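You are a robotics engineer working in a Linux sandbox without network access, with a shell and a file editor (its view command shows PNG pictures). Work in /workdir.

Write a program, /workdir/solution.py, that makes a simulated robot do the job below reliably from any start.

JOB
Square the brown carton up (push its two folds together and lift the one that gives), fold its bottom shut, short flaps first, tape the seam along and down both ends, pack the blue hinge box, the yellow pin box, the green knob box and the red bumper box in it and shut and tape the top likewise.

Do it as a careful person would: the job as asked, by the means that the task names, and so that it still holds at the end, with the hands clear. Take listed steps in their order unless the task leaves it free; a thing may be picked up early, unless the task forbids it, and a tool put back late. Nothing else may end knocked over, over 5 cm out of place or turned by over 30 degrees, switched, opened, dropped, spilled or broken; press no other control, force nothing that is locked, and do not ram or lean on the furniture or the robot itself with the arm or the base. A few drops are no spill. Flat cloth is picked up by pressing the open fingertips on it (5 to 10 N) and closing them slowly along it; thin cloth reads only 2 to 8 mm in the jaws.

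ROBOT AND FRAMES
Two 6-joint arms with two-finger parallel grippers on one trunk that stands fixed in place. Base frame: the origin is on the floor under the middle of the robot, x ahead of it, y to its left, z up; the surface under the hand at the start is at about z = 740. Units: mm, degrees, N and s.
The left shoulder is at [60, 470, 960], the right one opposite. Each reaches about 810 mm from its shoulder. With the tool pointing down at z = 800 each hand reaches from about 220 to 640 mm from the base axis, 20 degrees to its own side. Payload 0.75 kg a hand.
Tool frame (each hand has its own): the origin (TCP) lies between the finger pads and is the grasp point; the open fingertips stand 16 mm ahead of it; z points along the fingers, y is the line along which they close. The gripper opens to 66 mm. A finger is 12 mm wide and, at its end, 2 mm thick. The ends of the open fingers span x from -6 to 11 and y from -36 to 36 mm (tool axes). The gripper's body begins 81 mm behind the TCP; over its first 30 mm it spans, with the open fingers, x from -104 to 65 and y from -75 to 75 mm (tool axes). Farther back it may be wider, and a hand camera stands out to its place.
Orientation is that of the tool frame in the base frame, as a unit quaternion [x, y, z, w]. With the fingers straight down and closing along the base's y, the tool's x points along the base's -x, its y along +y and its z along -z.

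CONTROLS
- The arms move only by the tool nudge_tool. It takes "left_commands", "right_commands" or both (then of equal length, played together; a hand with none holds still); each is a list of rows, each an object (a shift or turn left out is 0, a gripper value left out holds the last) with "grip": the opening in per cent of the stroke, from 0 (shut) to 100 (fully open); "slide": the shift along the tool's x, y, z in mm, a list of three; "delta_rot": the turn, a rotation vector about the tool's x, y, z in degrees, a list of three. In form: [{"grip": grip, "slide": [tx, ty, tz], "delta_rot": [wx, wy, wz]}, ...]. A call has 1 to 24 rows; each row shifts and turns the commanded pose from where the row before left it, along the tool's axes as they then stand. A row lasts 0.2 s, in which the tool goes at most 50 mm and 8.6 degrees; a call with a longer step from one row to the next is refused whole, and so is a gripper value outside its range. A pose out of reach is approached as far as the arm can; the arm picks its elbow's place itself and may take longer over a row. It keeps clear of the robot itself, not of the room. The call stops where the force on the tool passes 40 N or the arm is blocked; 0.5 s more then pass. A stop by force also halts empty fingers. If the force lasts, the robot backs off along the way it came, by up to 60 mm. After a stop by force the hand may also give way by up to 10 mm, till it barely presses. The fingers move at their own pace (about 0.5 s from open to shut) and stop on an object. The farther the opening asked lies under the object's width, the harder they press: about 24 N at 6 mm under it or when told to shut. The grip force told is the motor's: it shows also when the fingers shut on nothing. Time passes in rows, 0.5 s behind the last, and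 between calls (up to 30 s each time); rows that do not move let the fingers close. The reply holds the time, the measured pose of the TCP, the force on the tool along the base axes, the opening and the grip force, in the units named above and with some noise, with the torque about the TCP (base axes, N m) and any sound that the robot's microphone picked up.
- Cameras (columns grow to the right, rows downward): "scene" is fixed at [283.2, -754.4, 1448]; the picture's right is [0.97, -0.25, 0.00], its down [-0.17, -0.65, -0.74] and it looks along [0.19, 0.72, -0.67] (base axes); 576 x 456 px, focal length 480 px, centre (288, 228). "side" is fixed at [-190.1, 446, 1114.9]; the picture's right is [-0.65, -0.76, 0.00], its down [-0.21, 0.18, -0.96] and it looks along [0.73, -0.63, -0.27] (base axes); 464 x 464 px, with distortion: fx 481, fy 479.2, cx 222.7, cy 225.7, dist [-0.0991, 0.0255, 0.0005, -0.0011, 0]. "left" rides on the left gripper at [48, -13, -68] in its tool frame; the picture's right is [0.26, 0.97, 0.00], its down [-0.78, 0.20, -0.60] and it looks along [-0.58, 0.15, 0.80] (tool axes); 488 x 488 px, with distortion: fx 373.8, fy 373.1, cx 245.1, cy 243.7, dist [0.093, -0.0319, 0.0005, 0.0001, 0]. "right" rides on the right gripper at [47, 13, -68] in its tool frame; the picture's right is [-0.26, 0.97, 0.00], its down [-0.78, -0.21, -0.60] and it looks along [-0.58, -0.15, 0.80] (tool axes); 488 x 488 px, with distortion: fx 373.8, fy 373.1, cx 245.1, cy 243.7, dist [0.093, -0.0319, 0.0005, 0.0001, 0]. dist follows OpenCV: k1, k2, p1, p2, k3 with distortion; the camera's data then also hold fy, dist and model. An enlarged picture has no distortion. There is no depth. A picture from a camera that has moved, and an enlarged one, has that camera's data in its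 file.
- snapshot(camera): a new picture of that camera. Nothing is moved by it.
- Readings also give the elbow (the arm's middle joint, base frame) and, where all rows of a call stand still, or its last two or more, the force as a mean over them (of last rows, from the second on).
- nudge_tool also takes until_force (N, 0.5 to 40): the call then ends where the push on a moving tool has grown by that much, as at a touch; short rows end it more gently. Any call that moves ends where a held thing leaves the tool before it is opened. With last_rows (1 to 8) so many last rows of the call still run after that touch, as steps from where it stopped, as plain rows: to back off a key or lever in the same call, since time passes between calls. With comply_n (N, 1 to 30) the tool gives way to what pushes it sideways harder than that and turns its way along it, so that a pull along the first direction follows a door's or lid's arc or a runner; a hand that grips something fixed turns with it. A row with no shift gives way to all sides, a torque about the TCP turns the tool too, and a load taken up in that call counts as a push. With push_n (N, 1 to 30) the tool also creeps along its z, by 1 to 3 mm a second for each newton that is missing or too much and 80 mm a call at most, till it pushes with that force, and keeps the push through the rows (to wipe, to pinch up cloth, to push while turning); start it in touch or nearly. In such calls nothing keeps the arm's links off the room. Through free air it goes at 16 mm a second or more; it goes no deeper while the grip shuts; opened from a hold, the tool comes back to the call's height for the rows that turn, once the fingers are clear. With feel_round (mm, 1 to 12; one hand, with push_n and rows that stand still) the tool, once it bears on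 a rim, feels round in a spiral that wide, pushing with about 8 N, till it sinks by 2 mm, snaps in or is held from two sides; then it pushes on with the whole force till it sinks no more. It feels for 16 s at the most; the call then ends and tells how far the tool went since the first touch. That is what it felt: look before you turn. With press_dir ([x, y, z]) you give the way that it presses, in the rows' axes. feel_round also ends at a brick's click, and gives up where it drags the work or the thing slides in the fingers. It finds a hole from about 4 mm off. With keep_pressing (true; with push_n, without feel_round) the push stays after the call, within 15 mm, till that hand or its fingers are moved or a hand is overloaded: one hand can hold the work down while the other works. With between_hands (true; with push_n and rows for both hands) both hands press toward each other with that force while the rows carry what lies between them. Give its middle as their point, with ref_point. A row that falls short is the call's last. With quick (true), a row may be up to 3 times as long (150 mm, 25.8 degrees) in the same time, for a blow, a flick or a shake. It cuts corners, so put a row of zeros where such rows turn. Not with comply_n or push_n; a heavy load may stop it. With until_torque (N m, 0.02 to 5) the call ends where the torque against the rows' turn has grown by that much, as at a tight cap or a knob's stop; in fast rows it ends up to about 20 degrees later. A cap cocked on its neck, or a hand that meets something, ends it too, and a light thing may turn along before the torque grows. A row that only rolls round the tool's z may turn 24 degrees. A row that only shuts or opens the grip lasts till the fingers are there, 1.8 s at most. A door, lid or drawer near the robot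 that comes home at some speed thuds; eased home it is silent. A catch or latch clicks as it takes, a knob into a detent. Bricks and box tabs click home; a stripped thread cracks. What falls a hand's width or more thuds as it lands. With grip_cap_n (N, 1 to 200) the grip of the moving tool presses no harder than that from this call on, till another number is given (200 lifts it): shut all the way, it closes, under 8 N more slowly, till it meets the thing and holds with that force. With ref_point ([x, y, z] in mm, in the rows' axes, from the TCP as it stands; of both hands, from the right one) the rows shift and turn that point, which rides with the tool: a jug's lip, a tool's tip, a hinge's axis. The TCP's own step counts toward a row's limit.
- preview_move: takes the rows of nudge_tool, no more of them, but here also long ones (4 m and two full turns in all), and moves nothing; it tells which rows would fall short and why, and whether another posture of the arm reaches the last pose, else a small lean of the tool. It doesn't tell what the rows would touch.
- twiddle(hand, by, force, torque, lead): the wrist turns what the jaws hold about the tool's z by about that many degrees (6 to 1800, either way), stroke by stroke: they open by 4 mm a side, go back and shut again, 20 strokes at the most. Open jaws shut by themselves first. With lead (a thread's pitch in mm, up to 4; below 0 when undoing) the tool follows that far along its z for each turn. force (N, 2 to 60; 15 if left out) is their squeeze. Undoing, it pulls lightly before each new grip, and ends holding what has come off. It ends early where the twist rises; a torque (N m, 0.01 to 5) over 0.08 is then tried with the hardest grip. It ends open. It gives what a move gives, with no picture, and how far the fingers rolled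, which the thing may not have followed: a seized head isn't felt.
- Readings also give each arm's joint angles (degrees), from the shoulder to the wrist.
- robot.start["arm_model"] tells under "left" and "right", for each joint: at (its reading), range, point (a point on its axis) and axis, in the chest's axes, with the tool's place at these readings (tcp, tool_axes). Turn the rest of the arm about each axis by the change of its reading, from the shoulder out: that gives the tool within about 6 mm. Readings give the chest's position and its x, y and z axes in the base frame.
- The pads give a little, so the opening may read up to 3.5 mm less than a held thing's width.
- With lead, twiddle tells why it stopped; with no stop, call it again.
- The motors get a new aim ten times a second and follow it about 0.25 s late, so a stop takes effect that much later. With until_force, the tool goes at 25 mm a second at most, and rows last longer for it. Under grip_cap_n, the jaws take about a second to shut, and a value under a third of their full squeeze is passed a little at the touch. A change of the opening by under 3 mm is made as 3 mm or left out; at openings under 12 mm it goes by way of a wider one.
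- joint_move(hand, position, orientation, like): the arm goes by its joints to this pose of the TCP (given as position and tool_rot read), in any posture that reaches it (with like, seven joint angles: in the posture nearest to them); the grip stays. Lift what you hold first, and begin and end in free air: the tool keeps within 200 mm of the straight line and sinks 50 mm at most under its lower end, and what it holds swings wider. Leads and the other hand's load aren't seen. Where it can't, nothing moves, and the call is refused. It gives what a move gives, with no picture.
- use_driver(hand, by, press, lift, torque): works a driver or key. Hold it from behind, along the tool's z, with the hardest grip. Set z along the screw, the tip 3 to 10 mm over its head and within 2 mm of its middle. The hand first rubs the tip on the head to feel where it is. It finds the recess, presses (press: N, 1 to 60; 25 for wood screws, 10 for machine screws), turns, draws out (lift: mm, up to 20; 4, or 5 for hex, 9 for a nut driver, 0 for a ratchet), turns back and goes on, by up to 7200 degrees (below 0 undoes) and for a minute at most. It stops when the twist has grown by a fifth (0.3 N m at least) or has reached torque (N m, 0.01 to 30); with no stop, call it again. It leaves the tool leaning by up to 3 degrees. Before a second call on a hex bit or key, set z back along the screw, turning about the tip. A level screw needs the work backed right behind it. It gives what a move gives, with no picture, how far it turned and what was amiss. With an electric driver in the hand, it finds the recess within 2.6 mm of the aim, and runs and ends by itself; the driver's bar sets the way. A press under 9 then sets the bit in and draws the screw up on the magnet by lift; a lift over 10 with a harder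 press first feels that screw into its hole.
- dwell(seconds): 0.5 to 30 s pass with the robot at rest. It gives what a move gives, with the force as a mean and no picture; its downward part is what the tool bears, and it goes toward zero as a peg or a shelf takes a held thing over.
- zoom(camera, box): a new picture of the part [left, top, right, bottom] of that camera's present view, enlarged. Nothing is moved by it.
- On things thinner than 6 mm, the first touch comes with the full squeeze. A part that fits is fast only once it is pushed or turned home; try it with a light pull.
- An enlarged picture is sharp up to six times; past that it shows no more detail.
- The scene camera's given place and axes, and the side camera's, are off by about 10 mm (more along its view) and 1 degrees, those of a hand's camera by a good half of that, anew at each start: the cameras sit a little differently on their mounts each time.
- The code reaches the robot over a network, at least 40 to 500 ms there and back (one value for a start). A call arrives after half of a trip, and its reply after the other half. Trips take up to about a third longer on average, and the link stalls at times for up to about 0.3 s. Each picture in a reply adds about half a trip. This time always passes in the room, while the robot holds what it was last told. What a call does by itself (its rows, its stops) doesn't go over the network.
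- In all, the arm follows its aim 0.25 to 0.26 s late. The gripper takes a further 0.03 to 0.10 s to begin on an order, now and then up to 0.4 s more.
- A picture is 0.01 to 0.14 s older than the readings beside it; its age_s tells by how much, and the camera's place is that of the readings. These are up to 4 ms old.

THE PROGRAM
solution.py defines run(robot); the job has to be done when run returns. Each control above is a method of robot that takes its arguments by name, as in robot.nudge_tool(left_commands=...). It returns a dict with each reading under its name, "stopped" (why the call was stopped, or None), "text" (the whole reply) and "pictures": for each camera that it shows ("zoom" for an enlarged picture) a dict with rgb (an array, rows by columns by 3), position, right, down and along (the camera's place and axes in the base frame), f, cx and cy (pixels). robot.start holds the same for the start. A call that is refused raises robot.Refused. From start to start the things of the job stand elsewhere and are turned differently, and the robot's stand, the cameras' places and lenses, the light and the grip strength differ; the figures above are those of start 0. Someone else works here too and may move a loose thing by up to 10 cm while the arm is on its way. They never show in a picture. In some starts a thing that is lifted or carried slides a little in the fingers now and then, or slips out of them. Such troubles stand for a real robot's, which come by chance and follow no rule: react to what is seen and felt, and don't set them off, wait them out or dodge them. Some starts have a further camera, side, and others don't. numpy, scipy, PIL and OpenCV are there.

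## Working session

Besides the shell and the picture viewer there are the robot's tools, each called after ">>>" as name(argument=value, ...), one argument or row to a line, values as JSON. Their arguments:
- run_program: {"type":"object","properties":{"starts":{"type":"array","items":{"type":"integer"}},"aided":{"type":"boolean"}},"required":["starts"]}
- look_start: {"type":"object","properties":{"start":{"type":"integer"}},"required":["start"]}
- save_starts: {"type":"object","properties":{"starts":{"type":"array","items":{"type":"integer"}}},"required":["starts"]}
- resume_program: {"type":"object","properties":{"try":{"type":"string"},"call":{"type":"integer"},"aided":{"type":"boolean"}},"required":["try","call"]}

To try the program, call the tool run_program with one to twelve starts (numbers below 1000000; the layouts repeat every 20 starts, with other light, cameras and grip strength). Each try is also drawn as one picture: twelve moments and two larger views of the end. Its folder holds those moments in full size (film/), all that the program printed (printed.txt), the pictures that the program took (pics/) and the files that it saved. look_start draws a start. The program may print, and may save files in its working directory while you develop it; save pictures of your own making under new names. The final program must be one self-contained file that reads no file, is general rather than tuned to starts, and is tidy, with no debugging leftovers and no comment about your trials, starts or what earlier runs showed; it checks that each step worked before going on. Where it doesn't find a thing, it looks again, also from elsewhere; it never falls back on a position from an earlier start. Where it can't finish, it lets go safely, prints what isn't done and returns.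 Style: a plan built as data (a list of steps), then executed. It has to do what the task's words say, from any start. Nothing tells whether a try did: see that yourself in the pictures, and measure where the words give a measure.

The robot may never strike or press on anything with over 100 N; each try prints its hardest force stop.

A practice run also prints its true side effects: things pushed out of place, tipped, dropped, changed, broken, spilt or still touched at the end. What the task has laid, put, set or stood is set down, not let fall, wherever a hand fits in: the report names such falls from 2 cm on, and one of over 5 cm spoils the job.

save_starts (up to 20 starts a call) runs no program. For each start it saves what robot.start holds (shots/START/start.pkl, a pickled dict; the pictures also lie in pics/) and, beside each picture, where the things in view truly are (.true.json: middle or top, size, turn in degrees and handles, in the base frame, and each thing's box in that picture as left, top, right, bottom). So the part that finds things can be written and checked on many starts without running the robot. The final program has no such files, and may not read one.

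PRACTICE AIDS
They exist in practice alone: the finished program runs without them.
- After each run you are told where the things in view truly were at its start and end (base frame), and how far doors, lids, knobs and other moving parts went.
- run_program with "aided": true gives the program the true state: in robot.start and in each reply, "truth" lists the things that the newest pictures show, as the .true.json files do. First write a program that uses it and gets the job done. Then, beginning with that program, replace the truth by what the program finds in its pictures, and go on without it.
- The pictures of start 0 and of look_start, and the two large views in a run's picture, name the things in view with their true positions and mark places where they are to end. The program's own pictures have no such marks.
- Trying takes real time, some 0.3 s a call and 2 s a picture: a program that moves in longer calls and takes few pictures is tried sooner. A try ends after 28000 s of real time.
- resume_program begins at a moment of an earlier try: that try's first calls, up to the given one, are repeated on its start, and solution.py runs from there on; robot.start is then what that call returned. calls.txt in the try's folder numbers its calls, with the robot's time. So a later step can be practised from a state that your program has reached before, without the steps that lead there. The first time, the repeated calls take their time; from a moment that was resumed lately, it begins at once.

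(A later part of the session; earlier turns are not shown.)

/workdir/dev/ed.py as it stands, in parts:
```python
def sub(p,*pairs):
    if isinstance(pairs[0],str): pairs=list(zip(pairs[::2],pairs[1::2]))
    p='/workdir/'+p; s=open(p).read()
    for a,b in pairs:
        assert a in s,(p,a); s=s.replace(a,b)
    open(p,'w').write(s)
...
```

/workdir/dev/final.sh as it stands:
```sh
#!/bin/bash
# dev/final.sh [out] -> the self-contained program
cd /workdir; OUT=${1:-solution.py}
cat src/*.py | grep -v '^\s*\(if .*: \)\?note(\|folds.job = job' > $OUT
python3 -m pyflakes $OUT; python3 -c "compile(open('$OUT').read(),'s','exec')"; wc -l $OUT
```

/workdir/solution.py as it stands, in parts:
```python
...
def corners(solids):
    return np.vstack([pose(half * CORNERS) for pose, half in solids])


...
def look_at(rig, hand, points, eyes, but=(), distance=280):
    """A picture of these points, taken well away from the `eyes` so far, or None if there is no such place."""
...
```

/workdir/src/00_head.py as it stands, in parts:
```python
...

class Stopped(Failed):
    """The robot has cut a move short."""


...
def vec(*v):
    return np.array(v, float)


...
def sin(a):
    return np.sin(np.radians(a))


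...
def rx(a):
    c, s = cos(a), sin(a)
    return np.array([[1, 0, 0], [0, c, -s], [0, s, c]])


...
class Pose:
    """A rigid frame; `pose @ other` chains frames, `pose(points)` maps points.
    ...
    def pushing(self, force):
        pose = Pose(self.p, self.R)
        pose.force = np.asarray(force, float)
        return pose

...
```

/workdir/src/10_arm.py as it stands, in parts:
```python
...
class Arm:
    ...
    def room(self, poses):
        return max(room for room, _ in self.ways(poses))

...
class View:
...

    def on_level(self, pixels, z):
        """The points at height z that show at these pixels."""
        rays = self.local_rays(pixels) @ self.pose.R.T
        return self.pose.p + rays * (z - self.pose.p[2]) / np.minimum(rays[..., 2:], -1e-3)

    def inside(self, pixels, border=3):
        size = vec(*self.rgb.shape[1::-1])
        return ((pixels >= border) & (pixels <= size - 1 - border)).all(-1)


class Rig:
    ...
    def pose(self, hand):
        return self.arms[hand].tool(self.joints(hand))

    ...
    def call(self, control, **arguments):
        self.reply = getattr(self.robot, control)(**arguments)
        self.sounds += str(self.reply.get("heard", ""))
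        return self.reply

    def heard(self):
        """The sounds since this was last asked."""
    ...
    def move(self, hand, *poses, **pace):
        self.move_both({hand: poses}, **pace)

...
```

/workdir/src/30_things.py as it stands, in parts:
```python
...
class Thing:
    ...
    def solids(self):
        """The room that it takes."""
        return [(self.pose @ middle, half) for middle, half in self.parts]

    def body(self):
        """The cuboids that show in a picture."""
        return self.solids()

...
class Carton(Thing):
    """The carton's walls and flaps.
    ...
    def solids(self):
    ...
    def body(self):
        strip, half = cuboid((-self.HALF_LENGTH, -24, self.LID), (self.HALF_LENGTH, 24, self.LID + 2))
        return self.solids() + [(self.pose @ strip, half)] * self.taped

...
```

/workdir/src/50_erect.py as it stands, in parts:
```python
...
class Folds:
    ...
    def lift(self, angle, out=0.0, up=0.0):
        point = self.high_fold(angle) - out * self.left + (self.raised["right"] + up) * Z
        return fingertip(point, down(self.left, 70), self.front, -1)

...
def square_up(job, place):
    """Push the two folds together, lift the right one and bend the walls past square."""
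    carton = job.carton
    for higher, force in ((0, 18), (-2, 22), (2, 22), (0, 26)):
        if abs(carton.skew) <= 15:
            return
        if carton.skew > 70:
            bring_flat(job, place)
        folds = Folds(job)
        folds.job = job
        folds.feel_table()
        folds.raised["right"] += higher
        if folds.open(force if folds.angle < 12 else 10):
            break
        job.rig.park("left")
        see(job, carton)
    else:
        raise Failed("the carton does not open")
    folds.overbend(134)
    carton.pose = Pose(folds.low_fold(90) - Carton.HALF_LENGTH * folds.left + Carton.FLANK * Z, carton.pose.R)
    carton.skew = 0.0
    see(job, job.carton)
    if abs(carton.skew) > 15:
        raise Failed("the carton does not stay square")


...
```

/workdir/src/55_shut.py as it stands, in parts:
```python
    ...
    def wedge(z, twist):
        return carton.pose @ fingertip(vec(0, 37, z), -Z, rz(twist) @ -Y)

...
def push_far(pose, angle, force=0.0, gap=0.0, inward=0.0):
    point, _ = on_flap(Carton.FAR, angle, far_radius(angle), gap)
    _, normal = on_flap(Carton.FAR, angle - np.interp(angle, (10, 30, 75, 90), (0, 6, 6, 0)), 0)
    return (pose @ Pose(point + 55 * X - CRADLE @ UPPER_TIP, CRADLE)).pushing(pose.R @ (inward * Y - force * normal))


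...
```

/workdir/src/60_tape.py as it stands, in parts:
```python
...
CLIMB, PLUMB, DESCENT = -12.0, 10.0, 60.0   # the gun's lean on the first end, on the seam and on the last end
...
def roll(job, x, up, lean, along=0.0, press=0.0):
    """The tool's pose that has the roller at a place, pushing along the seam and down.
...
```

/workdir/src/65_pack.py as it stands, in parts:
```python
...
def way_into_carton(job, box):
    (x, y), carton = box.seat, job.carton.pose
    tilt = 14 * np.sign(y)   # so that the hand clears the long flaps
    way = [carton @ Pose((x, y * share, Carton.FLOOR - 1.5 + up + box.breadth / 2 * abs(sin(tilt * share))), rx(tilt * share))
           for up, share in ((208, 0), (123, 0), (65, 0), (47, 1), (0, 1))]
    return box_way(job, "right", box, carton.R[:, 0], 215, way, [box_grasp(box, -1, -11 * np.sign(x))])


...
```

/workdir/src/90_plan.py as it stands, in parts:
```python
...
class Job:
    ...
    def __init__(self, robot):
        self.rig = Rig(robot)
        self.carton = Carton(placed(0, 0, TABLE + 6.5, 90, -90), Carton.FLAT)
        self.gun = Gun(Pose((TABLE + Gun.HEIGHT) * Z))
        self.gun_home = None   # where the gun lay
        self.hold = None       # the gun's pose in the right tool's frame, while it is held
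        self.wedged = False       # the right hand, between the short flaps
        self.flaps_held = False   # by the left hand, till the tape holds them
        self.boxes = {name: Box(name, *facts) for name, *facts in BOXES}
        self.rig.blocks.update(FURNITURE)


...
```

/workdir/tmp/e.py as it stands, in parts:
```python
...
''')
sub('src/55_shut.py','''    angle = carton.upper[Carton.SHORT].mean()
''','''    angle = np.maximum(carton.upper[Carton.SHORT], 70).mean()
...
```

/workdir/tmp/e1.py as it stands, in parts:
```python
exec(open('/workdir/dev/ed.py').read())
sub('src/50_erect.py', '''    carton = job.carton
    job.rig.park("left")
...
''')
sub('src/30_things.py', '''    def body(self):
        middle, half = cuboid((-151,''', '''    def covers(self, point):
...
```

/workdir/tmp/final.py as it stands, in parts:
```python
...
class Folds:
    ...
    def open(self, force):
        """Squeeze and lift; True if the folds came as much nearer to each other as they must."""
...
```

```bash
cd /workdir; cat src/20_calib.py src/35_fit.py; dev/final.sh tmp/final.py; cat > dev/unused.py <<'EOF'
import ast, re, sys, collections
src = open(sys.argv[1]).read(); tree = ast.parse(src)
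words = collections.Counter(n.id for n in ast.walk(tree) if isinstance(n, ast.Name) and isinstance(n.ctx, ast.Load))
words += collections.Counter(n.attr for n in ast.walk(tree) if isinstance(n, ast.Attribute) and isinstance(n.ctx, ast.Load))
for n in ast.walk(tree):
    if isinstance(n, (ast.FunctionDef, ast.ClassDef)) and not words[n.name] and not n.name.startswith('__'): print('unused def', n.name, n.lineno)
    if isinstance(n, ast.Name) and isinstance(n.ctx, ast.Store) and not words[n.id] and n.id != '_': print('unused name', n.id, n.lineno)
    if isinstance(n, ast.Attribute) and isinstance(n.ctx, ast.Store) and not words[n.attr]: print('unused attr', n.attr, n.lineno)
    if isinstance(n, ast.alias) and not words[n.asname or n.name]: print('unused import', n.name)
    if isinstance(n, ast.FunctionDef):
        loads = {m.id for m in ast.walk(n) if isinstance(m, ast.Name) and isinstance(m.ctx, ast.Load)}
        for m in ast.walk(n):
            if isinstance(m, ast.Name) and isinstance(m.ctx, ast.Store) and m.id not in loads and m.id != '_': print('unused local', n.name, m.id, m.lineno)
            if isinstance(m, ast.arg) and m.arg not in loads and m.arg != 'self': print('unused arg', n.name, m.arg)
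for i, l in enumerate(src.splitlines(), 1):
    if len(l) > 120: print('long', i, len(l))
EOF
python3 dev/unused.py tmp/final.py
```

```text
# ---------------------------------------------------------------- calibration

# Postures that show the bench from many sides, in an order that is free to swing through.
SURVEY = {
    "left": [(-80, 38, 34, 60, 118, 49), (-39, 40, 30, -30, 71, -100), (-72, 8, 95, 34, 43, -144),
             (-80, -21, 134, 50, 73, -8), (1, 34, 70, -52, 100, 43), (1, -8, 125, -64, 71, 17)],
    "right": [(-9, -6, 95, 59, 81, 73), (-20, 8, 106, 42, 90, -64), (71, -19, 136, -56, 80, -8),
              (65, 40, 59, -58, 103, -53), (53, 48, 30, -18, 109, 76), (62, -9, 105, -29, 33, 148)],
}

# Outline of an open finger as its hand camera sees it, in the tool frame: (from, to, samples).
FINGER_OUTLINE = [((-18.0, 37.4, -27.7), (-3.4, 33.3, 11.8), 14),
                  ((0.8, 32.8, 16.4), (5.8, 32.8, 16.4), 5),
                  ((8.8, 35.9, 13.5), (15.1, 49.9, -18.2), 14)]


def sample(image, pixels):
    return map_coordinates(image, [pixels[..., 1], pixels[..., 0]], order=1, mode="nearest")


def fit_mount(arm, views):
    """How the camera sits on the hand, from where its open fingers show.

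    They are grey in every view, while wood or card lies behind them in most.
    """
    view = views[0]
    warmth = np.sort([v.rgb @ vec(1, 0, -1) for v in views], axis=0)[-3:].mean(0)
    image = np.minimum(cv2.GaussianBlur(warmth, (0, 0), 0.8), np.median(warmth))
    flips = [vec(1, s, 1) for s in (1, -1)]
    points = np.vstack([np.linspace(a, b, n) * f for f in flips for a, b, n in FINGER_OUTLINE])
    along = np.vstack([[unit(np.subtract(b, a)) * f * f[1]] * n for f in flips for a, b, n in FINGER_OUTLINE])

    def shown(six, points):
        return view.pixels(points, small_pose(six) @ arm.given_camera)

    def outward(six):
        return unit(shown(six, points + 0.1 * along) - shown(six, points))[:, ::-1] * (1, -1)

    shifts = np.array(list(product(range(-20, 21, 2), repeat=3)))
    tried, across = shown(np.zeros(6), points - shifts[:, None]), 7 * outward(np.zeros(6))
    contrast = (sample(image, tried + across) - sample(image, tried - across)) * view.inside(tried)
    six = np.r_[shifts[contrast.sum(1).argmax()], 0, 0, 0]
    for reach in (14, 8, 5, 3):
        here, out = shown(six, points), outward(six)
        offsets = np.arange(-reach, reach + 0.1, 0.25)
        profile = sample(image, here[:, None] + offsets[:, None] * out[:, None])
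        rise = profile[:, 6:] - profile[:, :-6]
        edge = here + offsets[3:-3][rise.argmax(1), None] * out
        good = view.inside(edge) & (rise.max(1) > 0.1 * np.ptp(image))
        six = least_squares(
            lambda s: np.r_[((shown(s, points) - edge) * out).sum(1)[good] / max(0.5, reach / 8),
                            s / (6, 6, 6, 0.7, 0.7, 0.7)], six, loss="soft_l1").x
    return six


def match_views(views):
    """Pairs of rays (view, ray, view, ray) that show the same spot."""
    sift = cv2.SIFT_create(1500, contrastThreshold=0.015)
    found = []
    for view in views:
        keys, marks = sift.detectAndCompute(cv2.cvtColor(view.rgb, cv2.COLOR_RGB2GRAY), None)
        found.append((view.local_rays([np.subtract(k.pt, 0.25) for k in keys]),
                      np.sqrt(marks / marks.sum(1, keepdims=True))))
    pairs = []
    for i, (rays_i, marks_i) in enumerate(found):
        for j, (rays_j, marks_j) in enumerate(found[:i]):
            alike = marks_i @ marks_j.T
            best = np.argpartition(-alike, 1, axis=1)[:, :2]
            unlike = 1 - np.take_along_axis(alike, best, 1)
            good = (unlike[:, 0] < 0.58 * unlike[:, 1]) & (alike.argmax(0)[best[:, 0]] == np.arange(len(best)))
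            a, b = rays_i[good], rays_j[best[good, 0]]
            moved = np.linalg.norm(a - b, axis=1) > 0.02
            a, b = a[moved], b[moved]
            if len(a) < 12:
                continue
            _, fits = cv2.findEssentialMat(a[:, :2] / a[:, 2:], b[:, :2] / b[:, 2:], np.eye(3),
                                           cv2.RANSAC, 0.999, 1 / 374)
            if fits is not None and fits.sum() >= 10:
                pairs += [(i, p, j, q) for p, q, ok in zip(a, b, fits[:, 0]) if ok]
    return pairs


def matched_spots(views, pairs):
    """Where the matched rays meet, of those that do so well and at a wide angle."""
    spots = []
    for i, a, j, b in pairs:
        a, b, base = views[i].pose.R @ a, views[j].pose.R @ b, views[j].pose.p - views[i].pose.p
        (along_a, along_b), miss, *_ = np.linalg.lstsq(np.c_[a, -b], base, rcond=None)
        if a @ b < cos(8) and min(along_a, along_b) > 100 and miss < 4:
            spots.append(views[i].pose.p + along_a * a)
    return np.reshape(spots, (-1, 3))


def fit_joint_zeros(rig, views, pairs):
    """Find the joints' zeros and the cameras' mounts that make all views agree."""
    if not pairs:
        raise Failed("the hand cameras' views have nothing in common")
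    first, rays_a, second, rays_b = (np.array(column) for column in zip(*pairs))
    count = len(views)
    prior = np.concatenate([np.r_[np.zeros(6), fit_mount(rig.arms[h], [v for v in views if v.camera == h])]
                            for h in HANDS] + [np.zeros(6 * count)])
    spread = np.r_[[1, 1, 1, 3, 3, 5, 0.8, 0.8, 0.8, 0.3, 0.3, 0.3] * 2, [0.5, 0.5, 0.5, 0.1, 0.1, 0.1] * count]
    state = prior.copy()

    def camera(i, state):
        own = state[12 * HANDS.index(views[i].camera):][:12]
        pose, slack = rig.true_camera(views[i], own[:6], small_pose(own[6:])), state[24 + 6 * i:][:6]
        return Pose(pose.p + slack[:3], turn(slack[3:]) @ pose.R)

    for scale in (30, 20, 10, 10, 5, 3, 2, 1, 1, 0.7, 0.5, 0.5):
        poses = [camera(i, state) for i in range(count)]
        chain = np.zeros((count, 6, len(state)))
        for i, pose in enumerate(poses):
            chain[i, :, 24 + 6 * i:30 + 6 * i] = np.eye(6)
            for k in 12 * HANDS.index(views[i].camera) + np.arange(12):
                other = camera(i, state + 0.01 * (np.arange(len(state)) == k))
                chain[i, :, k] = np.r_[other.p - pose.p, turn_of(other.R @ pose.R.T)] / 0.01
        places, turns = np.array([p.p for p in poses]), np.array([p.R for p in poses])
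        a, b = np.einsum("nij,nj->ni", turns[first], rays_a), np.einsum("nij,nj->ni", turns[second], rays_b)
        base, normal = places[second] - places[first], np.cross(a, b)
        by_a, by_b = np.cross(a, np.cross(b, base)), np.cross(b, np.cross(base, a))
        pixel = np.sqrt((by_a ** 2 + by_b ** 2).sum(1)) / views[0].focal[0]
        miss = (base * normal).sum(1) / pixel
        across = normal - unit(base) * (normal * unit(base)).sum(1, keepdims=True)
        slope = (np.einsum("ni,nik->nk", np.c_[-across, np.radians(by_a)], chain[first])
                 + np.einsum("ni,nik->nk", np.c_[across, np.radians(by_b)], chain[second]))
        weight = 1 / (1 + (miss / scale) ** 2) / scale
        slope *= (weight / pixel)[:, None]
        state -= np.linalg.solve(slope.T @ slope + np.diag(spread ** -2),
                                 slope.T @ (miss * weight) + (state - prior) / spread ** 2)
    owners = np.array([v.camera for v in views])[np.r_[first, second]]
    agreeing = [np.tile(np.abs(miss) < 1, 2)[owners == hand] for hand in HANDS]
    if any(agree.sum() < max(100, 0.6 * len(agree)) for agree in agreeing):
        raise Failed("the hand cameras' views do not agree")
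    for k, hand in enumerate(HANDS):
        rig.arms[hand].zero = state[12 * k:12 * k + 6]
        rig.arms[hand].mount = small_pose(state[12 * k + 6:12 * k + 12])
    for i, view in enumerate(views):
        view.pose = camera(i, state)


def survey(rig):
    views = []
    for hand in HANDS:
        rig.swing(rig.PARKED)
        for posture in SURVEY[hand]:
            rig.swing({hand: vec(*posture)})
            rig.wait()
            views.append(rig.look(hand))
    rig.swing(rig.PARKED)
    return views



# ---------------------------------------------------------------- fitting shapes to pictures

CORNERS = np.array(list(product((-1, 1), repeat=3)))
# Colours, as the logarithms of red to green and of green to blue.
TINTS = {"brown": (0.24, 0.42), "grey": (0.02, 0.0), "red": (0.68, 0.14), "yellow": (0.24, 1.1),
         "green": (-0.25, 0.27), "blue": (-0.25, -0.18)}
EDGES = [(i, j) for j in range(8) for i in range(j) if np.abs(CORNERS[i] - CORNERS[j]).sum() == 2]


def corners(solids):
    return np.vstack([pose(half * CORNERS) for pose, half in solids])


def edges(solids):
    return corners(solids).reshape(-1, 8, 3)[:, EDGES].reshape(-1, 2, 3)


def behind(eye, points, solids):
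    """Which of the points a cuboid hides from the eye."""
    hidden = np.zeros(len(points), bool)
    for pose, half in solids:
        start, ways = pose.inv()(eye), (points - eye) @ pose.R + 1e-9
        a, b = (-half - start) / ways, (half - start) / ways
        enter, leave = np.minimum(a, b).max(1), np.maximum(a, b).min(1)
        hidden |= (enter < leave) & (leave > 0) & (enter < 1 - 1.5 / np.linalg.norm(ways, axis=1))
    return hidden


def behind_balls(eye, points, centres, radii):
    ways, length = unit(points - eye), np.linalg.norm(points - eye, axis=1, keepdims=True)
    along = np.clip(ways @ (centres - eye).T, 0, length)
    return (np.linalg.norm(eye + along[..., None] * ways[:, None] - centres, axis=-1) < radii).any(1)


def strength(step):
    """From 0 to 1, how plainly a step of the three colour channels shows an edge."""
    size = np.linalg.norm(step, axis=-1)
    return size / (size + 0.07)


def on_lines(lines, shares):
    return lines[:, :1] + shares[..., None] * (lines[:, 1:] - lines[:, :1])


def normals_of(pixels):
    return unit(pixels[..., -1, :] - pixels[..., 0, :] + 1e-9)[..., ::-1] * (1, -1)


class Picture:
    """A view made ready for fitting things to it."""
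    BEARINGS = 12   # of the edges that the coarse search tells apart

    def __init__(self, view):
        self.view, self.eye = view, view.pose.p
        red, green, blue = cv2.split(np.log(cv2.GaussianBlur(view.rgb.astype(np.float32), (0, 0), 0.8) + 14))
        self.colours = np.dstack([(red + green + blue) / 3, 2 * (red - green), green - blue])
        self.tints = np.argmin([np.hypot(red - green - a, green - blue - b) for a, b in TINTS.values()], axis=0)

    def shows(self, points, solids=()):
        return (self.view.inside(self.view.pixels(points)) & ~behind(self.eye, points, solids)
                & ~behind_balls(self.eye, points, *self.view.robot))

    def painted(self, points, tint):
        """Whether the picture has this tint where the points show."""
        pixels = self.view.pixels(points)
        inside = self.view.inside(pixels)
        columns, rows = np.moveaxis((pixels * inside[..., None]).round().astype(int), -1, 0)
        return inside & (self.tints[rows, columns] == list(TINTS).index(tint))

    def redness(self, points):
        return sample(self.colours[..., 1], self.view.pixels(points))

    def pieces(self, thing, length=26):
        """A thing's lines, cut into pieces of so many pixels: the number of each one's line, and shares along it."""
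        lines = thing.lines()
        ends = self.view.pixels(lines)
        counts = np.clip(np.round(np.linalg.norm(ends[:, 1] - ends[:, 0], axis=-1) / length + 0.2), 0, 20).astype(int)
        line = np.repeat(np.arange(len(lines)), counts)
        before = np.arange(len(line)) - np.searchsorted(line, line)
        return line, (before[:, None] + np.linspace(0.06, 0.94, 8)) / counts[line, None]

    def shown_pieces(self, thing):
        line, shares = self.pieces(thing)
        shown = self.shows(on_lines(thing.lines()[line], shares[:, [0, 3, 7]]).reshape(-1, 3), thing.body())
        return line[shown.reshape(-1, 3).all(1)], shares[shown.reshape(-1, 3).all(1)]

    def profiles(self, pixels, reach):
        """For each piece, how much an edge stands out at each half pixel to its side."""
        offsets, normals = np.arange(-reach - 8, reach + 8.1, 0.5), normals_of(pixels)[:, None, None]
        sides = [cv2.remap(self.colours, np.float32(pixels[:, None] + (offsets[:, None, None] + side) * normals
                                                    ).reshape(len(pixels), -1, 2),
                           None, cv2.INTER_LINEAR, borderMode=cv2.BORDER_REPLICATE) for side in (1, -1)]
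        plain = strength((sides[0] - sides[1]).reshape(len(pixels), len(offsets), -1, 3).mean(2))
        gain = gaussian_filter1d(plain, reach / 4, axis=1) - gaussian_filter1d(plain, 12 + reach, axis=1)
        return gain * (np.abs(offsets) <= reach)

    def quality(self, thing, reach=3):
        """How well a thing's lines lie on the picture's edges; about 0.2 where it truly is."""
        line, shares = self.shown_pieces(thing)
        if len(line) < 6:
            return 0.0
        gain = self.profiles(self.view.pixels(on_lines(thing.lines()[line], shares)), reach)
        spots = thing.spots()[self.shows(thing.spots())]
        paint = self.painted(spots, thing.tint).sum() / (len(spots) + 0.1)
        return gain[:, gain.shape[1] // 2].sum() / (len(line) + 10) * min(1, paint / 0.35)

    def fit(self, first, reaches=(24, 12, 6, 3)):
        """The thing, moved a little so that its lines lie best on the picture's edges."""
        spread = first.spread()
        state, random = np.zeros(len(spread)), np.random.default_rng(0)
        for reach in reaches:
            line, shares = self.shown_pieces(first.moved(state))
            if len(line) < 6:
                break
            pixels, *others = [self.view.pixels(on_lines(first.moved(state + step).lines()[line], shares))
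                               for step in [0, *np.diag(spread / 50)]]
            slopes = 50 * ((others - pixels).mean(2) * normals_of(pixels)).sum(-1)
            gain, mean = self.profiles(pixels, reach), np.zeros(len(spread))
            cover = np.linalg.inv(np.eye(len(spread)) + 4 * len(spread) * slopes @ slopes.T / len(line) / reach ** 2)
            for _ in range(9):
                tries = random.multivariate_normal(mean, cover, 900)
                at = np.clip(np.round(2 * tries @ slopes) + gain.shape[1] // 2, 0, gain.shape[1] - 1).astype(int)
                scores = gain[np.arange(len(line)), at].sum(1) - 0.12 * ((tries + state / spread) ** 2).sum(1)
                best = tries[np.argsort(-scores)[:60]]
                mean, cover = best.mean(0), 0.2 * cover + np.cov(best.T)
            state = state + mean * spread
        return first.moved(state)

    @cached_property
    def edge_maps(self):
        """At half size, for each bearing: how much an edge that faces that way stands out near each pixel."""
        small, maps = cv2.resize(self.colours, None, fx=0.5, fy=0.5, interpolation=cv2.INTER_AREA), []
        x, y = np.meshgrid(np.arange(-7, 8), np.arange(-7, 8))
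        for bearing in np.arange(self.BEARINGS) * 180 / self.BEARINGS:
            across, along = x * cos(bearing) + y * sin(bearing), y * cos(bearing) - x * sin(bearing)
            kernel = across * np.exp(-across ** 2 / 1.5 - along ** 2 / 25)
            plain = cv2.dilate(strength(cv2.filter2D(small, -1, 1.5 * kernel / np.abs(kernel).sum())), np.ones((3, 3)))
            maps.append(cv2.GaussianBlur(plain, (0, 0), 1.2) - cv2.GaussianBlur(plain, (0, 0), 8))
        return np.array(maps)

    def search(self, thing, reach, turns, count=4):
        """The thing at the places on its level, within reach, where it is likeliest to be."""
        steps, found = np.arange(-reach, reach + 1, 6), []
        for angle in turns:
            shifts = np.array(list(product(steps, steps, [0])))
            turned = thing.moved(vec(0, 0, 0, 0, 0, angle))
            paint = self.painted(turned.spots() + shifts[:, None], thing.tint).mean(1)
            shifts, paint = shifts[paint > 0.3], np.minimum(paint[paint > 0.3], 0.6)
            if not len(shifts):
                continue
            middle = shifts.mean(0)
            there = turned.moved(np.r_[middle, 0, 0, 0])
            line, shares = self.pieces(there, 36)
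            points = on_lines(there.lines()[line], shares[:, 3:5])
            points = points[~behind(self.eye, points[:, 0], there.body())]
            normals = normals_of(self.view.pixels(points))
            bearings = np.round(atan2(normals[:, 1], normals[:, 0]) * self.BEARINGS / 180).astype(int) % self.BEARINGS
            pixels = self.view.pixels(points[:, 0] - middle + shifts[:, None])
            inside = self.view.inside(pixels)
            columns, rows = np.moveaxis((pixels / 2 * inside[..., None]).astype(int), -1, 0)
            scores = (self.edge_maps[bearings, rows, columns] * inside).sum(1) / (inside.sum(1) + len(points) / 3 + 1)
            found += [(scores[i] * paint[i], np.r_[shifts[i], 0, 0, angle]) for i in np.argsort(-scores * paint)[:12]]
        kept = []
        for _, six in sorted(found, key=lambda pair: -pair[0]):
            if len(kept) < count and all(norm(six - other) > 16 for other in kept):
                kept.append(six)
        return [thing.moved(six) for six in kept]

    def locate(self, thing, reach, turns):
        """The thing where it fits the picture best; where it was expected wins a close call."""
        fits = [self.bend(self.fit(thing))] + [self.fit(start) for start in self.search(thing, reach, turns)]
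        best = max(fits, key=lambda fit: self.quality(fit) + 0.01 * (fit is fits[0]))
        return self.polish(best if best is fits[0] else self.bend(best))

    def bend(self, thing):
        """Try each of the thing's hinges through its whole range."""
        for hinge in thing.hinges():
            bent = self.fit(max(thing.bent(hinge), key=lambda other: self.quality(other, 6)), (8, 3))
            if self.quality(bent) > self.quality(thing) + 0.012:
                thing = bent
        return thing

    def polish(self, thing):
        """Edges that run close together can hold a fit, so it is also tried from a little to each side."""
        starts = [thing.moved(np.r_[shift, 0, 0, 0]) for shift in (0 * X, 4 * X, -4 * X, 4 * Y, -4 * Y)]
        return max([thing] + [self.fit(start, (5, 3)) for start in starts], key=self.quality)
2265 tmp/final.py
unused def run 2257
unused def on_level 321
long 795 121
long 1474 124
long 1514 126
long 1522 123
long 1542 122
long 1671 122
long 1682 124
long 1817 121
long 1956 123
long 2087 126
python3.13: No module named pyflakes
```

```bash
cd /workdir; grep -n on_level dev/*.py | head -3; for n in 795 1474 1514 1522 1542 1671 1682 1817 1956 2087; do sed -n ${n}p tmp/final.py; done; grep -n "Refused" src/*.py
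```

```text
        return np.vstack([pose(half * list(product((-0.6, 0, 0.6), (-0.6, 0, 0.6), [1]))) for pose, half in self.body()])
        rig.move("right", *[self.lift(a).pushing(-np.interp(a, (88, 135), (0, 5)) * Z) for a in np.linspace(until, 88, 10)],
    stations = [(0, 20, 0, 30), (0, 20, 0, 0), *[(i, 0, force, 0) for i in range(len(path))], (-1, 22, 0, 0), (-1, 25, 0, 60)]
    rolls = [max(roll + vec(0, 4, -4, 8, -8, 12, -12), key=lambda r: min(3.5, rig.arms[hand].room(way(hand, r, stations))))
        picture = lead < 0.04 and look_at(job.rig, "right", corners(carton.solids() + was.solids()), eyes, (carton.name,))
    """The right hand's jaws open between the short flaps' edges, beside the far flap's sweep, and take them down flat."""
    twist = max(range(-12, 13), key=lambda t: min(2.5, rig.arms["right"].room([wedge(175, t), wedge(20, t)])) - abs(t) / 20)
    rig.move("left", push_far(pose, 90), *[push_far(pose, 90, gap=gap) - 20 * pose.R[:, 1] for gap in (25, 60)], step=10)
    rig.move("right", *[roll(job, *place) for place in ((114, 14, PLUMB), (124, 28, 15), (150, 24, 35))], step=10, swing=5)
    way = [carton @ Pose((x, y * share, Carton.FLOOR - 1.5 + up + box.breadth / 2 * abs(sin(tilt * share))), rx(tilt * share))
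src/10_arm.py:276:                    with suppress(self.robot.Refused):
src/10_arm.py:392:            with suppress(self.robot.Refused):
src/90_plan.py:108:    except (Failed, job.rig.robot.Refused) as why:
```

```bash
cd /workdir; ls runs/094_start0/pics | head -30; python3 -c "
import cv2,glob,numpy as np
f=sorted(glob.glob('runs/094_start0/pics/*.png'))[:16]; im=[cv2.resize(cv2.imread(x),(300,300)) for x in f]
cv2.imwrite('tmp/a.png',np.vstack([np.hstack(im[i:i+4]) for i in range(0,16,4)]))"
```

```text
000_left.json
000_left.png
000_right.json
000_right.png
000_scene.json
000_scene.png
000_side.json
000_side.png
007_left.json
007_left.png
012_left.json
012_left.png
016_left.json
016_left.png
020_left.json
020_left.png
024_left.json
024_left.png
027_left.json
027_left.png
032_right.json
032_right.png
036_right.json
036_right.png
040_right.json
040_right.png
043_right.json
043_right.png
048_right.json
048_right.png
```

View /workdir/tmp/a.png

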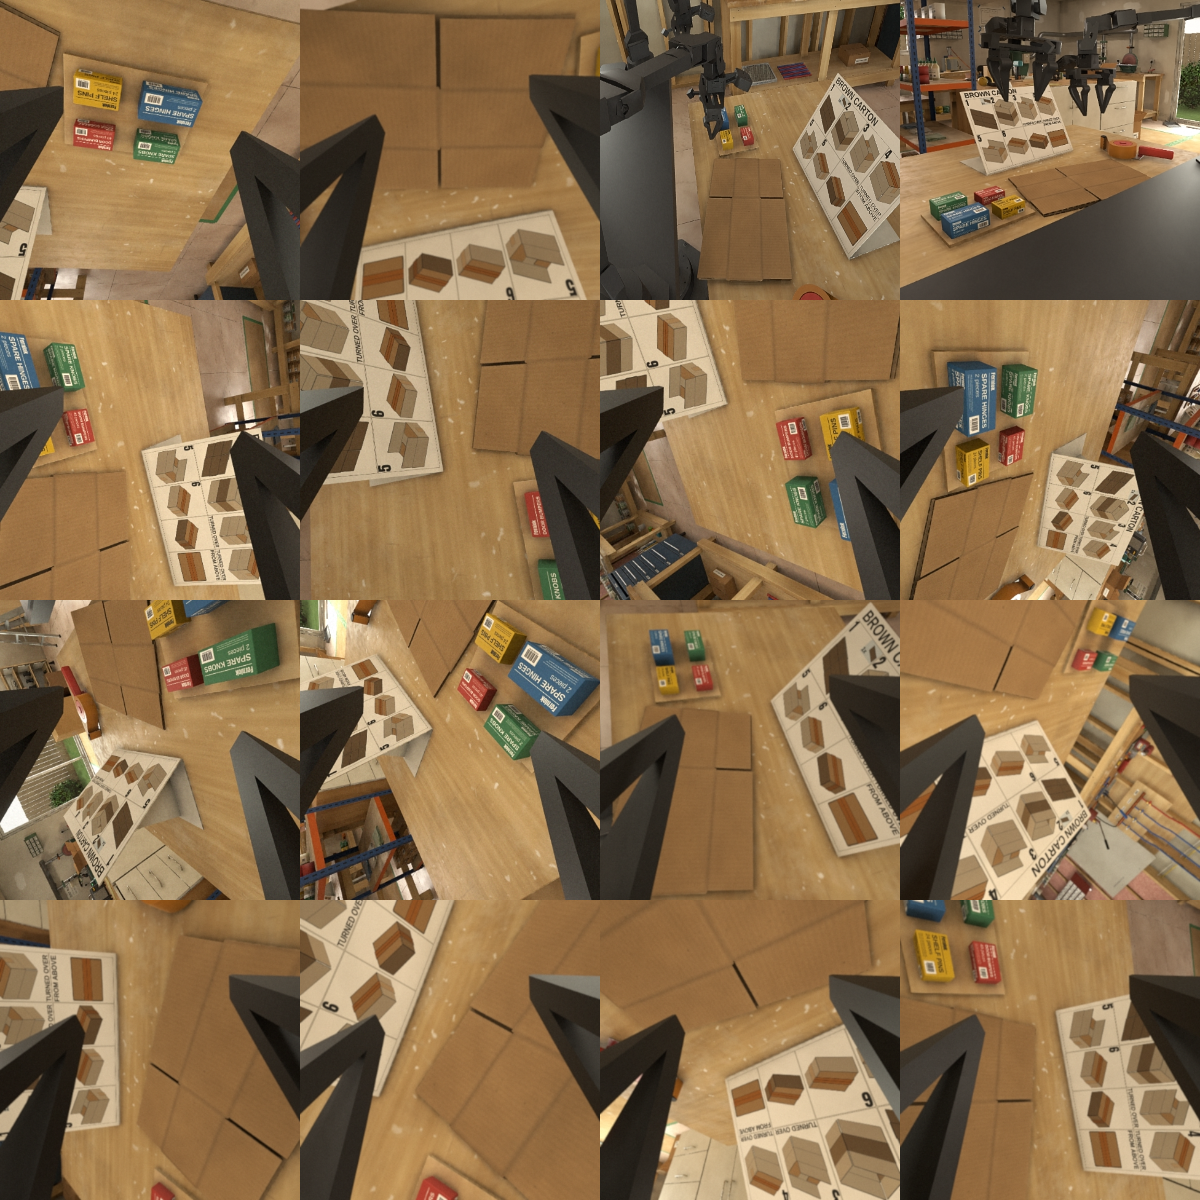

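```bash
cd /workdir; cat > tmp/e2.py <<'EOF'
exec(open('/workdir/dev/ed.py').read())
sub('src/00_head.py', '''class Stopped(Failed):''', '''class Refused(Failed):
    """The robot has not taken a call."""


class Stopped(Failed):''')
s = open('/workdir/src/10_arm.py').read()
a = s.index('    def on_level('); b = s.index('    def inside(')
s = (s[:a] + s[b:]).replace('suppress(self.robot.Refused)', 'suppress(Refused)')
s = s.replace('''        self.reply = getattr(self.robot, control)(**arguments)
''', '''        try:
            self.reply = getattr(self.robot, control)(**arguments)
        except self.robot.Refused as why:
            raise Refused(why) from why
''')
open('/workdir/src/10_arm.py', 'w').write(s)
sub('src/90_plan.py', 'except (Failed, job.rig.robot.Refused) as why:', 'except Failed as why:',
    '''        self.gun_home = None   # where the gun lay
        self.hold = None       # the gun's''', '''        self.gun_home = None      # where the gun lay
        self.hold = None          # the gun's''')
sub('src/30_things.py', '''        return np.vstack([pose(half * list(product((-0.6, 0, 0.6), (-0.6, 0, 0.6), [1]))) for pose, half in self.body()])
''', '''        grid = list(product((-0.6, 0, 0.6), (-0.6, 0, 0.6), [1]))
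        return np.vstack([pose(half * grid) for pose, half in self.body()])
''')
sub('src/50_erect.py', '''        rig.move("right", *[self.lift(a).pushing(-np.interp(a, (88, 135), (0, 5)) * Z) for a in np.linspace(until, 88, 10)],
                 self.lift(88, 30, 10), self.lift(88, 100, 60), step=10)
''', '''        back = [self.lift(a).pushing(-np.interp(a, (88, 135), (0, 5)) * Z) for a in np.linspace(until, 88, 10)]
        rig.move("right", *back, self.lift(88, 30, 10), self.lift(88, 100, 60), step=10)
''', '''    stations = [(0, 20, 0, 30), (0, 20, 0, 0), *[(i, 0, force, 0) for i in range(len(path))], (-1, 22, 0, 0), (-1, 25, 0, 60)]
''', '''    # A station is a pose of the path, the fingers' gap from the wall, their push and a height above that pose.
    stations = [(0, 20, 0, 30), (0, 20, 0, 0), *[(i, 0, force, 0) for i in range(len(path))],
                (-1, 22, 0, 0), (-1, 25, 0, 60)]
''', '''    rolls = [max(roll + vec(0, 4, -4, 8, -8, 12, -12), key=lambda r: min(3.5, rig.arms[hand].room(way(hand, r, stations))))
''', '''    rolls = [max(roll + vec(0, 4, -4, 8, -8, 12, -12),
                 key=lambda r: min(3.5, rig.arms[hand].room(way(hand, r, stations))))
''', '''        picture = lead < 0.04 and look_at(job.rig, "right", corners(carton.solids() + was.solids()), eyes, (carton.name,))
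''', '''        both = corners(carton.solids() + was.solids())
        picture = lead < 0.04 and look_at(job.rig, "right", both, eyes, but=(carton.name,))
''')
sub('src/55_shut.py', '''    """The right hand's jaws open between the short flaps' edges, beside the far flap's sweep, and take them down flat."""
''', '''    """The right hand's jaws open between the short flaps' edges, clear of the far flap, and take them down flat."""
''', '''    twist = max(range(-12, 13), key=lambda t: min(2.5, rig.arms["right"].room([wedge(175, t), wedge(20, t)])) - abs(t) / 20)
''', '''    twist = max(range(-12, 13),
                key=lambda t: min(2.5, rig.arms["right"].room([wedge(175, t), wedge(20, t)])) - abs(t) / 20)
''', '''    rig.move("left", push_far(pose, 90), *[push_far(pose, 90, gap=gap) - 20 * pose.R[:, 1] for gap in (25, 60)], step=10)
''', '''    away = [push_far(pose, 90, gap=gap) - 20 * pose.R[:, 1] for gap in (25, 60)]
    rig.move("left", push_far(pose, 90), *away, step=10)
''')
sub('src/60_tape.py', '''    rig.move("right", *[roll(job, *place) for place in ((114, 14, PLUMB), (124, 28, 15), (150, 24, 35))], step=10, swing=5)
''', '''    over_the_edge = (114, 14, PLUMB), (124, 28, 15), (150, 24, 35)
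    rig.move("right", *[roll(job, *place) for place in over_the_edge], step=10, swing=5)
''')
sub('src/65_pack.py', '''    tilt = 14 * np.sign(y)   # so that the hand clears the long flaps
    way = [carton @ Pose((x, y * share, Carton.FLOOR - 1.5 + up + box.breadth / 2 * abs(sin(tilt * share))), rx(tilt * share))
''', '''    tilt, floor = 14 * np.sign(y), Carton.FLOOR - 1.5   # tilted, the hand clears the long flaps
    way = [carton @ Pose((x, y * share, floor + up + box.breadth / 2 * abs(sin(tilt * share))), rx(tilt * share))
''')
EOF
python3 tmp/e2.py; dev/b.sh "PICTURES=False" ; python3 dev/dry.py 5 | tail -2; dev/final.sh; python3 dev/unused.py solution.py; grep -n "note(\|truth\|open(" solution.py | head
```

```text
Done: the carton is packed and taped at both ends.
end 615 [406, -260, 747] yaw73 k-88 u[0, 90, 90, 0]
2275 solution.py
unused def run 2267
1449:    def open(self, force):
1492:        if folds.open(force if folds.angle < 12 else 10):
python3.13: No module named pyflakes
```

```bash
cd /workdir; sed -i 's/def open(self, force)/def prise(self, force)/; s/folds\.open(/folds.prise(/' src/50_erect.py; dev/final.sh 2>/dev/null; cp solution.py final_v1.py; grep -c "open(" solution.py
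```

```text
2275 solution.py
0
```

>>> run_program(
  starts=[101,122,143,164,185,206,227,248,269,290],
)

```text
start 101: the program ran to its end; ended at 1248 s after 684 calls; force stops 0; side effects: none; picture: runs/096_start101/film.png
truly, at the start (base frame, mm): brown carton middle [467.0, -139.0, 742.0], turned -100.0 degrees; blue hinge box middle [405.0, 196.0, 769.0], turned -94.0 degrees; brown carton inside top [423.0, -131.0, 828.0], turned -100.0 degrees; yellow pin box middle [397.0, 81.0, 764.0], turned -94.0 degrees; green knob box middle [495.0, 189.0, 769.0], turned -94.0 degrees; red bumper box middle [487.0, 75.0, 761.0], turned -94.0 degrees; brown carton left bottom flap middle [384.0, -89.0, 749.0], turned to 0.0 degrees (shut 90.0, open 0.0); brown carton front bottom flap middle [375.0, -123.0, 742.0], turned to 0.0 degrees (shut 90.0, open 0.0); spares board middle [446.0, 138.0, 744.0], turned -94.0 degrees; brown carton back bottom flap middle [346.0, -290.0, 752.0], turned to 0.0 degrees (shut 90.0, open 0.0); brown carton left wall middle [473.0, -104.0, 749.0], turned to 2.0 degrees (shut 90.0, open 0.0); brown carton right bottom flap middle [344.0, -326.0, 745.0], turned to -0.0 degrees (shut 90.0, open 0.0); brown carton back wall middle [439.0, -306.0, 752.0], turned to 178.0 degrees (shut 90.0, open 0.0); brown carton right wall middle [433.0, -341.0, 745.0], turned to 2.0 degrees (shut 90.0, open 0.0); brown carton left top flap middle [562.0, -119.0, 749.0], turned to 0.0 degrees (shut 90.0, open 0.0); brown carton front top flap middle [560.0, -154.0, 742.0], turned to 0.0 degrees (shut 90.0, open 0.0)
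truly, at the end (base frame, mm): brown carton middle [453.0, -144.0, 792.0], turned -49.0 degrees; blue hinge box middle [395.0, -160.0, 766.0], turned -49.0 degrees; brown carton inside top [387.0, -201.0, 748.0], turned -49.0 degrees; yellow pin box middle [402.0, -279.0, 762.0], turned -44.0 degrees; green knob box middle [348.0, -208.0, 766.0], turned -49.0 degrees; red bumper box middle [449.0, -230.0, 760.0], turned -49.0 degrees; red tape gun middle [486.0, -544.0, 769.0], turned 3.0 degrees; spares board middle [446.0, 138.0, 744.0], turned -94.0 degrees
truly, parts that move: brown carton left bottom flap turns from 90 (shut) to 0 (open) degrees: 0 at the start, 0 to 125.7 on the way, 89.7 at the end; brown carton front bottom flap turns from 90 (shut) to 0 (open) degrees: 0 at the start, -0.5 to 90.3 on the way, 90 at the end; brown carton back bottom flap turns from 90 (shut) to 0 (open) degrees: 0 at the start, -1 to 90.4 on the way, 90 at the end; brown carton left wall turns from 90 (shut) to 0 (open) degrees: 2 at the start, 2 to 135 on the way, 88.2 at the end; brown carton right bottom flap turns from 90 (shut) to 0 (open) degrees: -0 at the start, -0 to 132.8 on the way, 89.7 at the end; brown carton back wall turns from 90 (shut) to 0 (open) degrees: 178 at the start, 45 to 178 on the way, 91.8 at the end; brown carton right wall turns from 90 (shut) to 0 (open) degrees: 2 at the start, 2 to 135 on the way, 88.2 at the end; brown carton left top flap turns from 90 (shut) to 0 (open) degrees: 0 at the start, 0 to 125.1 on the way, 90 at the end
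Done: the carton is packed and taped at both ends.

start 122: the program ran to its end; ended at 735 s after 394 calls; force stops 0; side effects: none; picture: runs/096_start122/film.png
truly, at the start (base frame, mm): brown carton middle [435.0, -176.0, 742.0], turned -86.0 degrees; blue hinge box middle [395.0, 180.0, 769.0], turned -90.0 degrees; brown carton inside top [391.0, -179.0, 828.0], turned -86.0 degrees; yellow pin box middle [395.0, 65.0, 764.0], turned -90.0 degrees; green knob box middle [485.0, 180.0, 769.0], turned -90.0 degrees; red bumper box middle [485.0, 65.0, 761.0], turned -90.0 degrees; spares board middle [440.0, 125.0, 744.0], turned -90.0 degrees; brown carton front bottom flap middle [342.0, -183.0, 742.0], turned to 0.0 degrees (shut 90.0, open 0.0); brown carton left bottom flap middle [343.0, -148.0, 749.0], turned to 0.0 degrees (shut 90.0, open 0.0); brown carton back bottom flap middle [355.0, -353.0, 752.0], turned to 0.0 degrees (shut 90.0, open 0.0); brown carton left wall middle [433.0, -141.0, 749.0], turned to 2.0 degrees (shut 90.0, open 0.0); brown carton back wall middle [448.0, -345.0, 752.0], turned to 178.0 degrees (shut 90.0, open 0.0); brown carton right bottom flap middle [361.0, -387.0, 745.0], turned to -0.0 degrees (shut 90.0, open 0.0); brown carton right wall middle [451.0, -381.0, 745.0], turned to 2.0 degrees (shut 90.0, open 0.0); brown carton left top flap middle [522.0, -134.0, 749.0], turned to 0.0 degrees (shut 90.0, open 0.0); brown carton front top flap middle [529.0, -169.0, 742.0], turned to 0.0 degrees (shut 90.0, open 0.0)
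truly, at the end (base frame, mm): brown carton middle [291.0, -177.0, 876.0], turned -51.0 degrees; blue hinge box middle [396.0, 187.0, 769.0], turned -92.0 degrees; brown carton inside top [359.0, -122.0, 921.0], turned -51.0 degrees; yellow pin box middle [392.0, 72.0, 764.0], turned -92.0 degrees; green knob box middle [486.0, 185.0, 769.0], turned -92.0 degrees; red bumper box middle [482.0, 70.0, 761.0], turned -92.0 degrees; brown carton front bottom flap middle [318.0, -155.0, 953.0], turned to 52.9 degrees (shut 90.0, open 0.0); brown carton right bottom flap middle [410.0, -184.0, 924.0], turned to 88.4 degrees (shut 90.0, open 0.0); brown carton right wall middle [437.0, -218.0, 876.0], turned to 88.7 degrees (shut 90.0, open 0.0); brown carton back bottom flap middle [402.0, -92.0, 953.0], turned to 53.2 degrees (shut 90.0, open 0.0); brown carton front top flap middle [291.0, -177.0, 783.0], turned to 0.0 degrees (shut 90.0, open 0.0); brown carton right top flap middle [436.0, -219.0, 787.0], turned to -0.0 degrees (shut 90.0, open 0.0); brown carton left bottom flap middle [310.0, -63.0, 924.0], turned to 88.4 degrees (shut 90.0, open 0.0); red tape gun middle [471.0, -582.0, 769.0], turned 1.0 degrees; brown carton back wall middle [429.0, -71.0, 876.0], turned to 91.3 degrees (shut 90.0, open 0.0); brown carton left wall middle [283.0, -29.0, 876.0], turned to 88.7 degrees (shut 90.0, open 0.0)
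truly, parts that move: brown carton front bottom flap turns from 90 (shut) to 0 (open) degrees: 0 at the start, -0.3 to 90.3 on the way, 52.9 at the end; brown carton left bottom flap turns from 90 (shut) to 0 (open) degrees: 0 at the start, 0 to 127.6 on the way, 88.4 at the end; brown carton back bottom flap turns from 90 (shut) to 0 (open) degrees: 0 at the start, -0.7 to 90.3 on the way, 53.2 at the end; brown carton left wall turns from 90 (shut) to 0 (open) degrees: 2 at the start, 2 to 135 on the way, 88.7 at the end; brown carton back wall turns from 90 (shut) to 0 (open) degrees: 178 at the start, 45 to 178 on the way, 91.3 at the end; brown carton right bottom flap turns from 90 (shut) to 0 (open) degrees: -0 at the start, -0 to 132.8 on the way, 88.4 at the end; brown carton right wall turns from 90 (shut) to 0 (open) degrees: 2 at the start, 2 to 135 on the way, 88.7 at the end; brown carton left top flap turns from 90 (shut) to 0 (open) degrees: 0 at the start, -0.1 to 0 on the way, -0.1 at the end
Could not take the tape gun: stopped in row 14 (right hand): the held thing left the tool; the commanded pose is now the measured one.
Could not tape the bottom's first end: the tape does not take on the first end.
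Could not take the tape gun: stopped in row 8 (right hand): the held thing left the tool; the commanded pose is now the measured one.
Could not tape the bottom's seam: the tape does not take on the seam.
Not done: hold the bottom shut; take the tape gun; tape the bottom's first end; tape the bottom's seam; tape the bottom's last end; put the tape gun back; check the bottom's tape; see that the tape gun lies where it did; lay the carton on its side; stand it on its bottom; bring the carton into place; pack the blue hinge box; pack the yellow pin box; pack the green knob box; pack the red bumper box; look at the packed carton; fold the top's short flaps; bring the carton into place; hold the top's short flaps flat; fold the top's far flap; fold the top's near flap; hold the top shut; take the tape gun; tape the top's first end; tape the top's seam; tape the top's last end; put the tape gun back; check the top's tape; see that the tape gun lies where it did

start 143: the program ran to its end; ended at 1371 s after 686 calls; force stops 0; side effects: none; picture: runs/096_start143/film.png
truly, at the start (base frame, mm): brown carton middle [427.0, -151.0, 742.0], turned -87.0 degrees; blue hinge box middle [378.0, 180.0, 769.0], turned -83.0 degrees; brown carton inside top [382.0, -153.0, 828.0], turned -87.0 degrees; yellow pin box middle [392.0, 66.0, 764.0], turned -83.0 degrees; green knob box middle [467.0, 191.0, 769.0], turned -83.0 degrees; red bumper box middle [481.0, 76.0, 761.0], turned -83.0 degrees; spares board middle [429.0, 131.0, 744.0], turned -83.0 degrees; brown carton left bottom flap middle [336.0, -120.0, 749.0], turned to 0.0 degrees (shut 90.0, open 0.0); brown carton front bottom flap middle [333.0, -155.0, 742.0], turned to 0.0 degrees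 (shut 90.0, open 0.0); brown carton left wall middle [425.0, -116.0, 749.0], turned to 2.0 degrees (shut 90.0, open 0.0); brown carton back bottom flap middle [341.0, -325.0, 752.0], turned to 0.0 degrees (shut 90.0, open 0.0); brown carton back wall middle [435.0, -320.0, 752.0], turned to 178.0 degrees (shut 90.0, open 0.0); brown carton left top flap middle [515.0, -112.0, 749.0], turned to 0.0 degrees (shut 90.0, open 0.0); brown carton front top flap middle [521.0, -146.0, 742.0], turned to 0.0 degrees (shut 90.0, open 0.0); brown carton right bottom flap middle [347.0, -360.0, 745.0], turned to -0.0 degrees (shut 90.0, open 0.0); brown carton right wall middle [436.0, -356.0, 745.0], turned to 2.0 degrees (shut 90.0, open 0.0)
truly, at the end (base frame, mm): brown carton middle [457.0, -145.0, 792.0], turned -49.0 degrees; blue hinge box middle [399.0, -161.0, 766.0], turned -48.0 degrees; brown carton inside top [391.0, -201.0, 748.0], turned -49.0 degrees; yellow pin box middle [406.0, -277.0, 762.0], turned -45.0 degrees; green knob box middle [353.0, -208.0, 766.0], turned -51.0 degrees; red bumper box middle [455.0, -230.0, 760.0], turned -49.0 degrees; red tape gun middle [494.0, -567.0, 769.0], turned 9.0 degrees; brown carton right top flap middle [443.0, -264.0, 839.0], turned to 90.0 degrees (shut 90.0, open 0.0); brown carton right wall middle [472.0, -296.0, 792.0], turned to 88.3 degrees (shut 90.0, open 0.0); brown carton back top flap middle [361.0, -234.0, 843.0], turned to 90.2 degrees (shut 90.0, open 0.0); carton leaflet middle [698.0, -216.0, 873.0], turned -92.0 degrees; brown carton right bottom flap middle [443.0, -264.0, 745.0], turned to 89.7 degrees (shut 90.0, open 0.0); brown carton front top flap middle [424.0, -173.0, 843.0], turned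 to 90.3 degrees (shut 90.0, open 0.0); brown carton back wall middle [328.0, -262.0, 792.0], turned to 91.7 degrees (shut 90.0, open 0.0); brown carton back bottom flap middle [361.0, -234.0, 742.0], turned to 90.0 degrees (shut 90.0, open 0.0); brown carton left top flap middle [342.0, -143.0, 839.0], turned to 90.0 degrees (shut 90.0, open 0.0)
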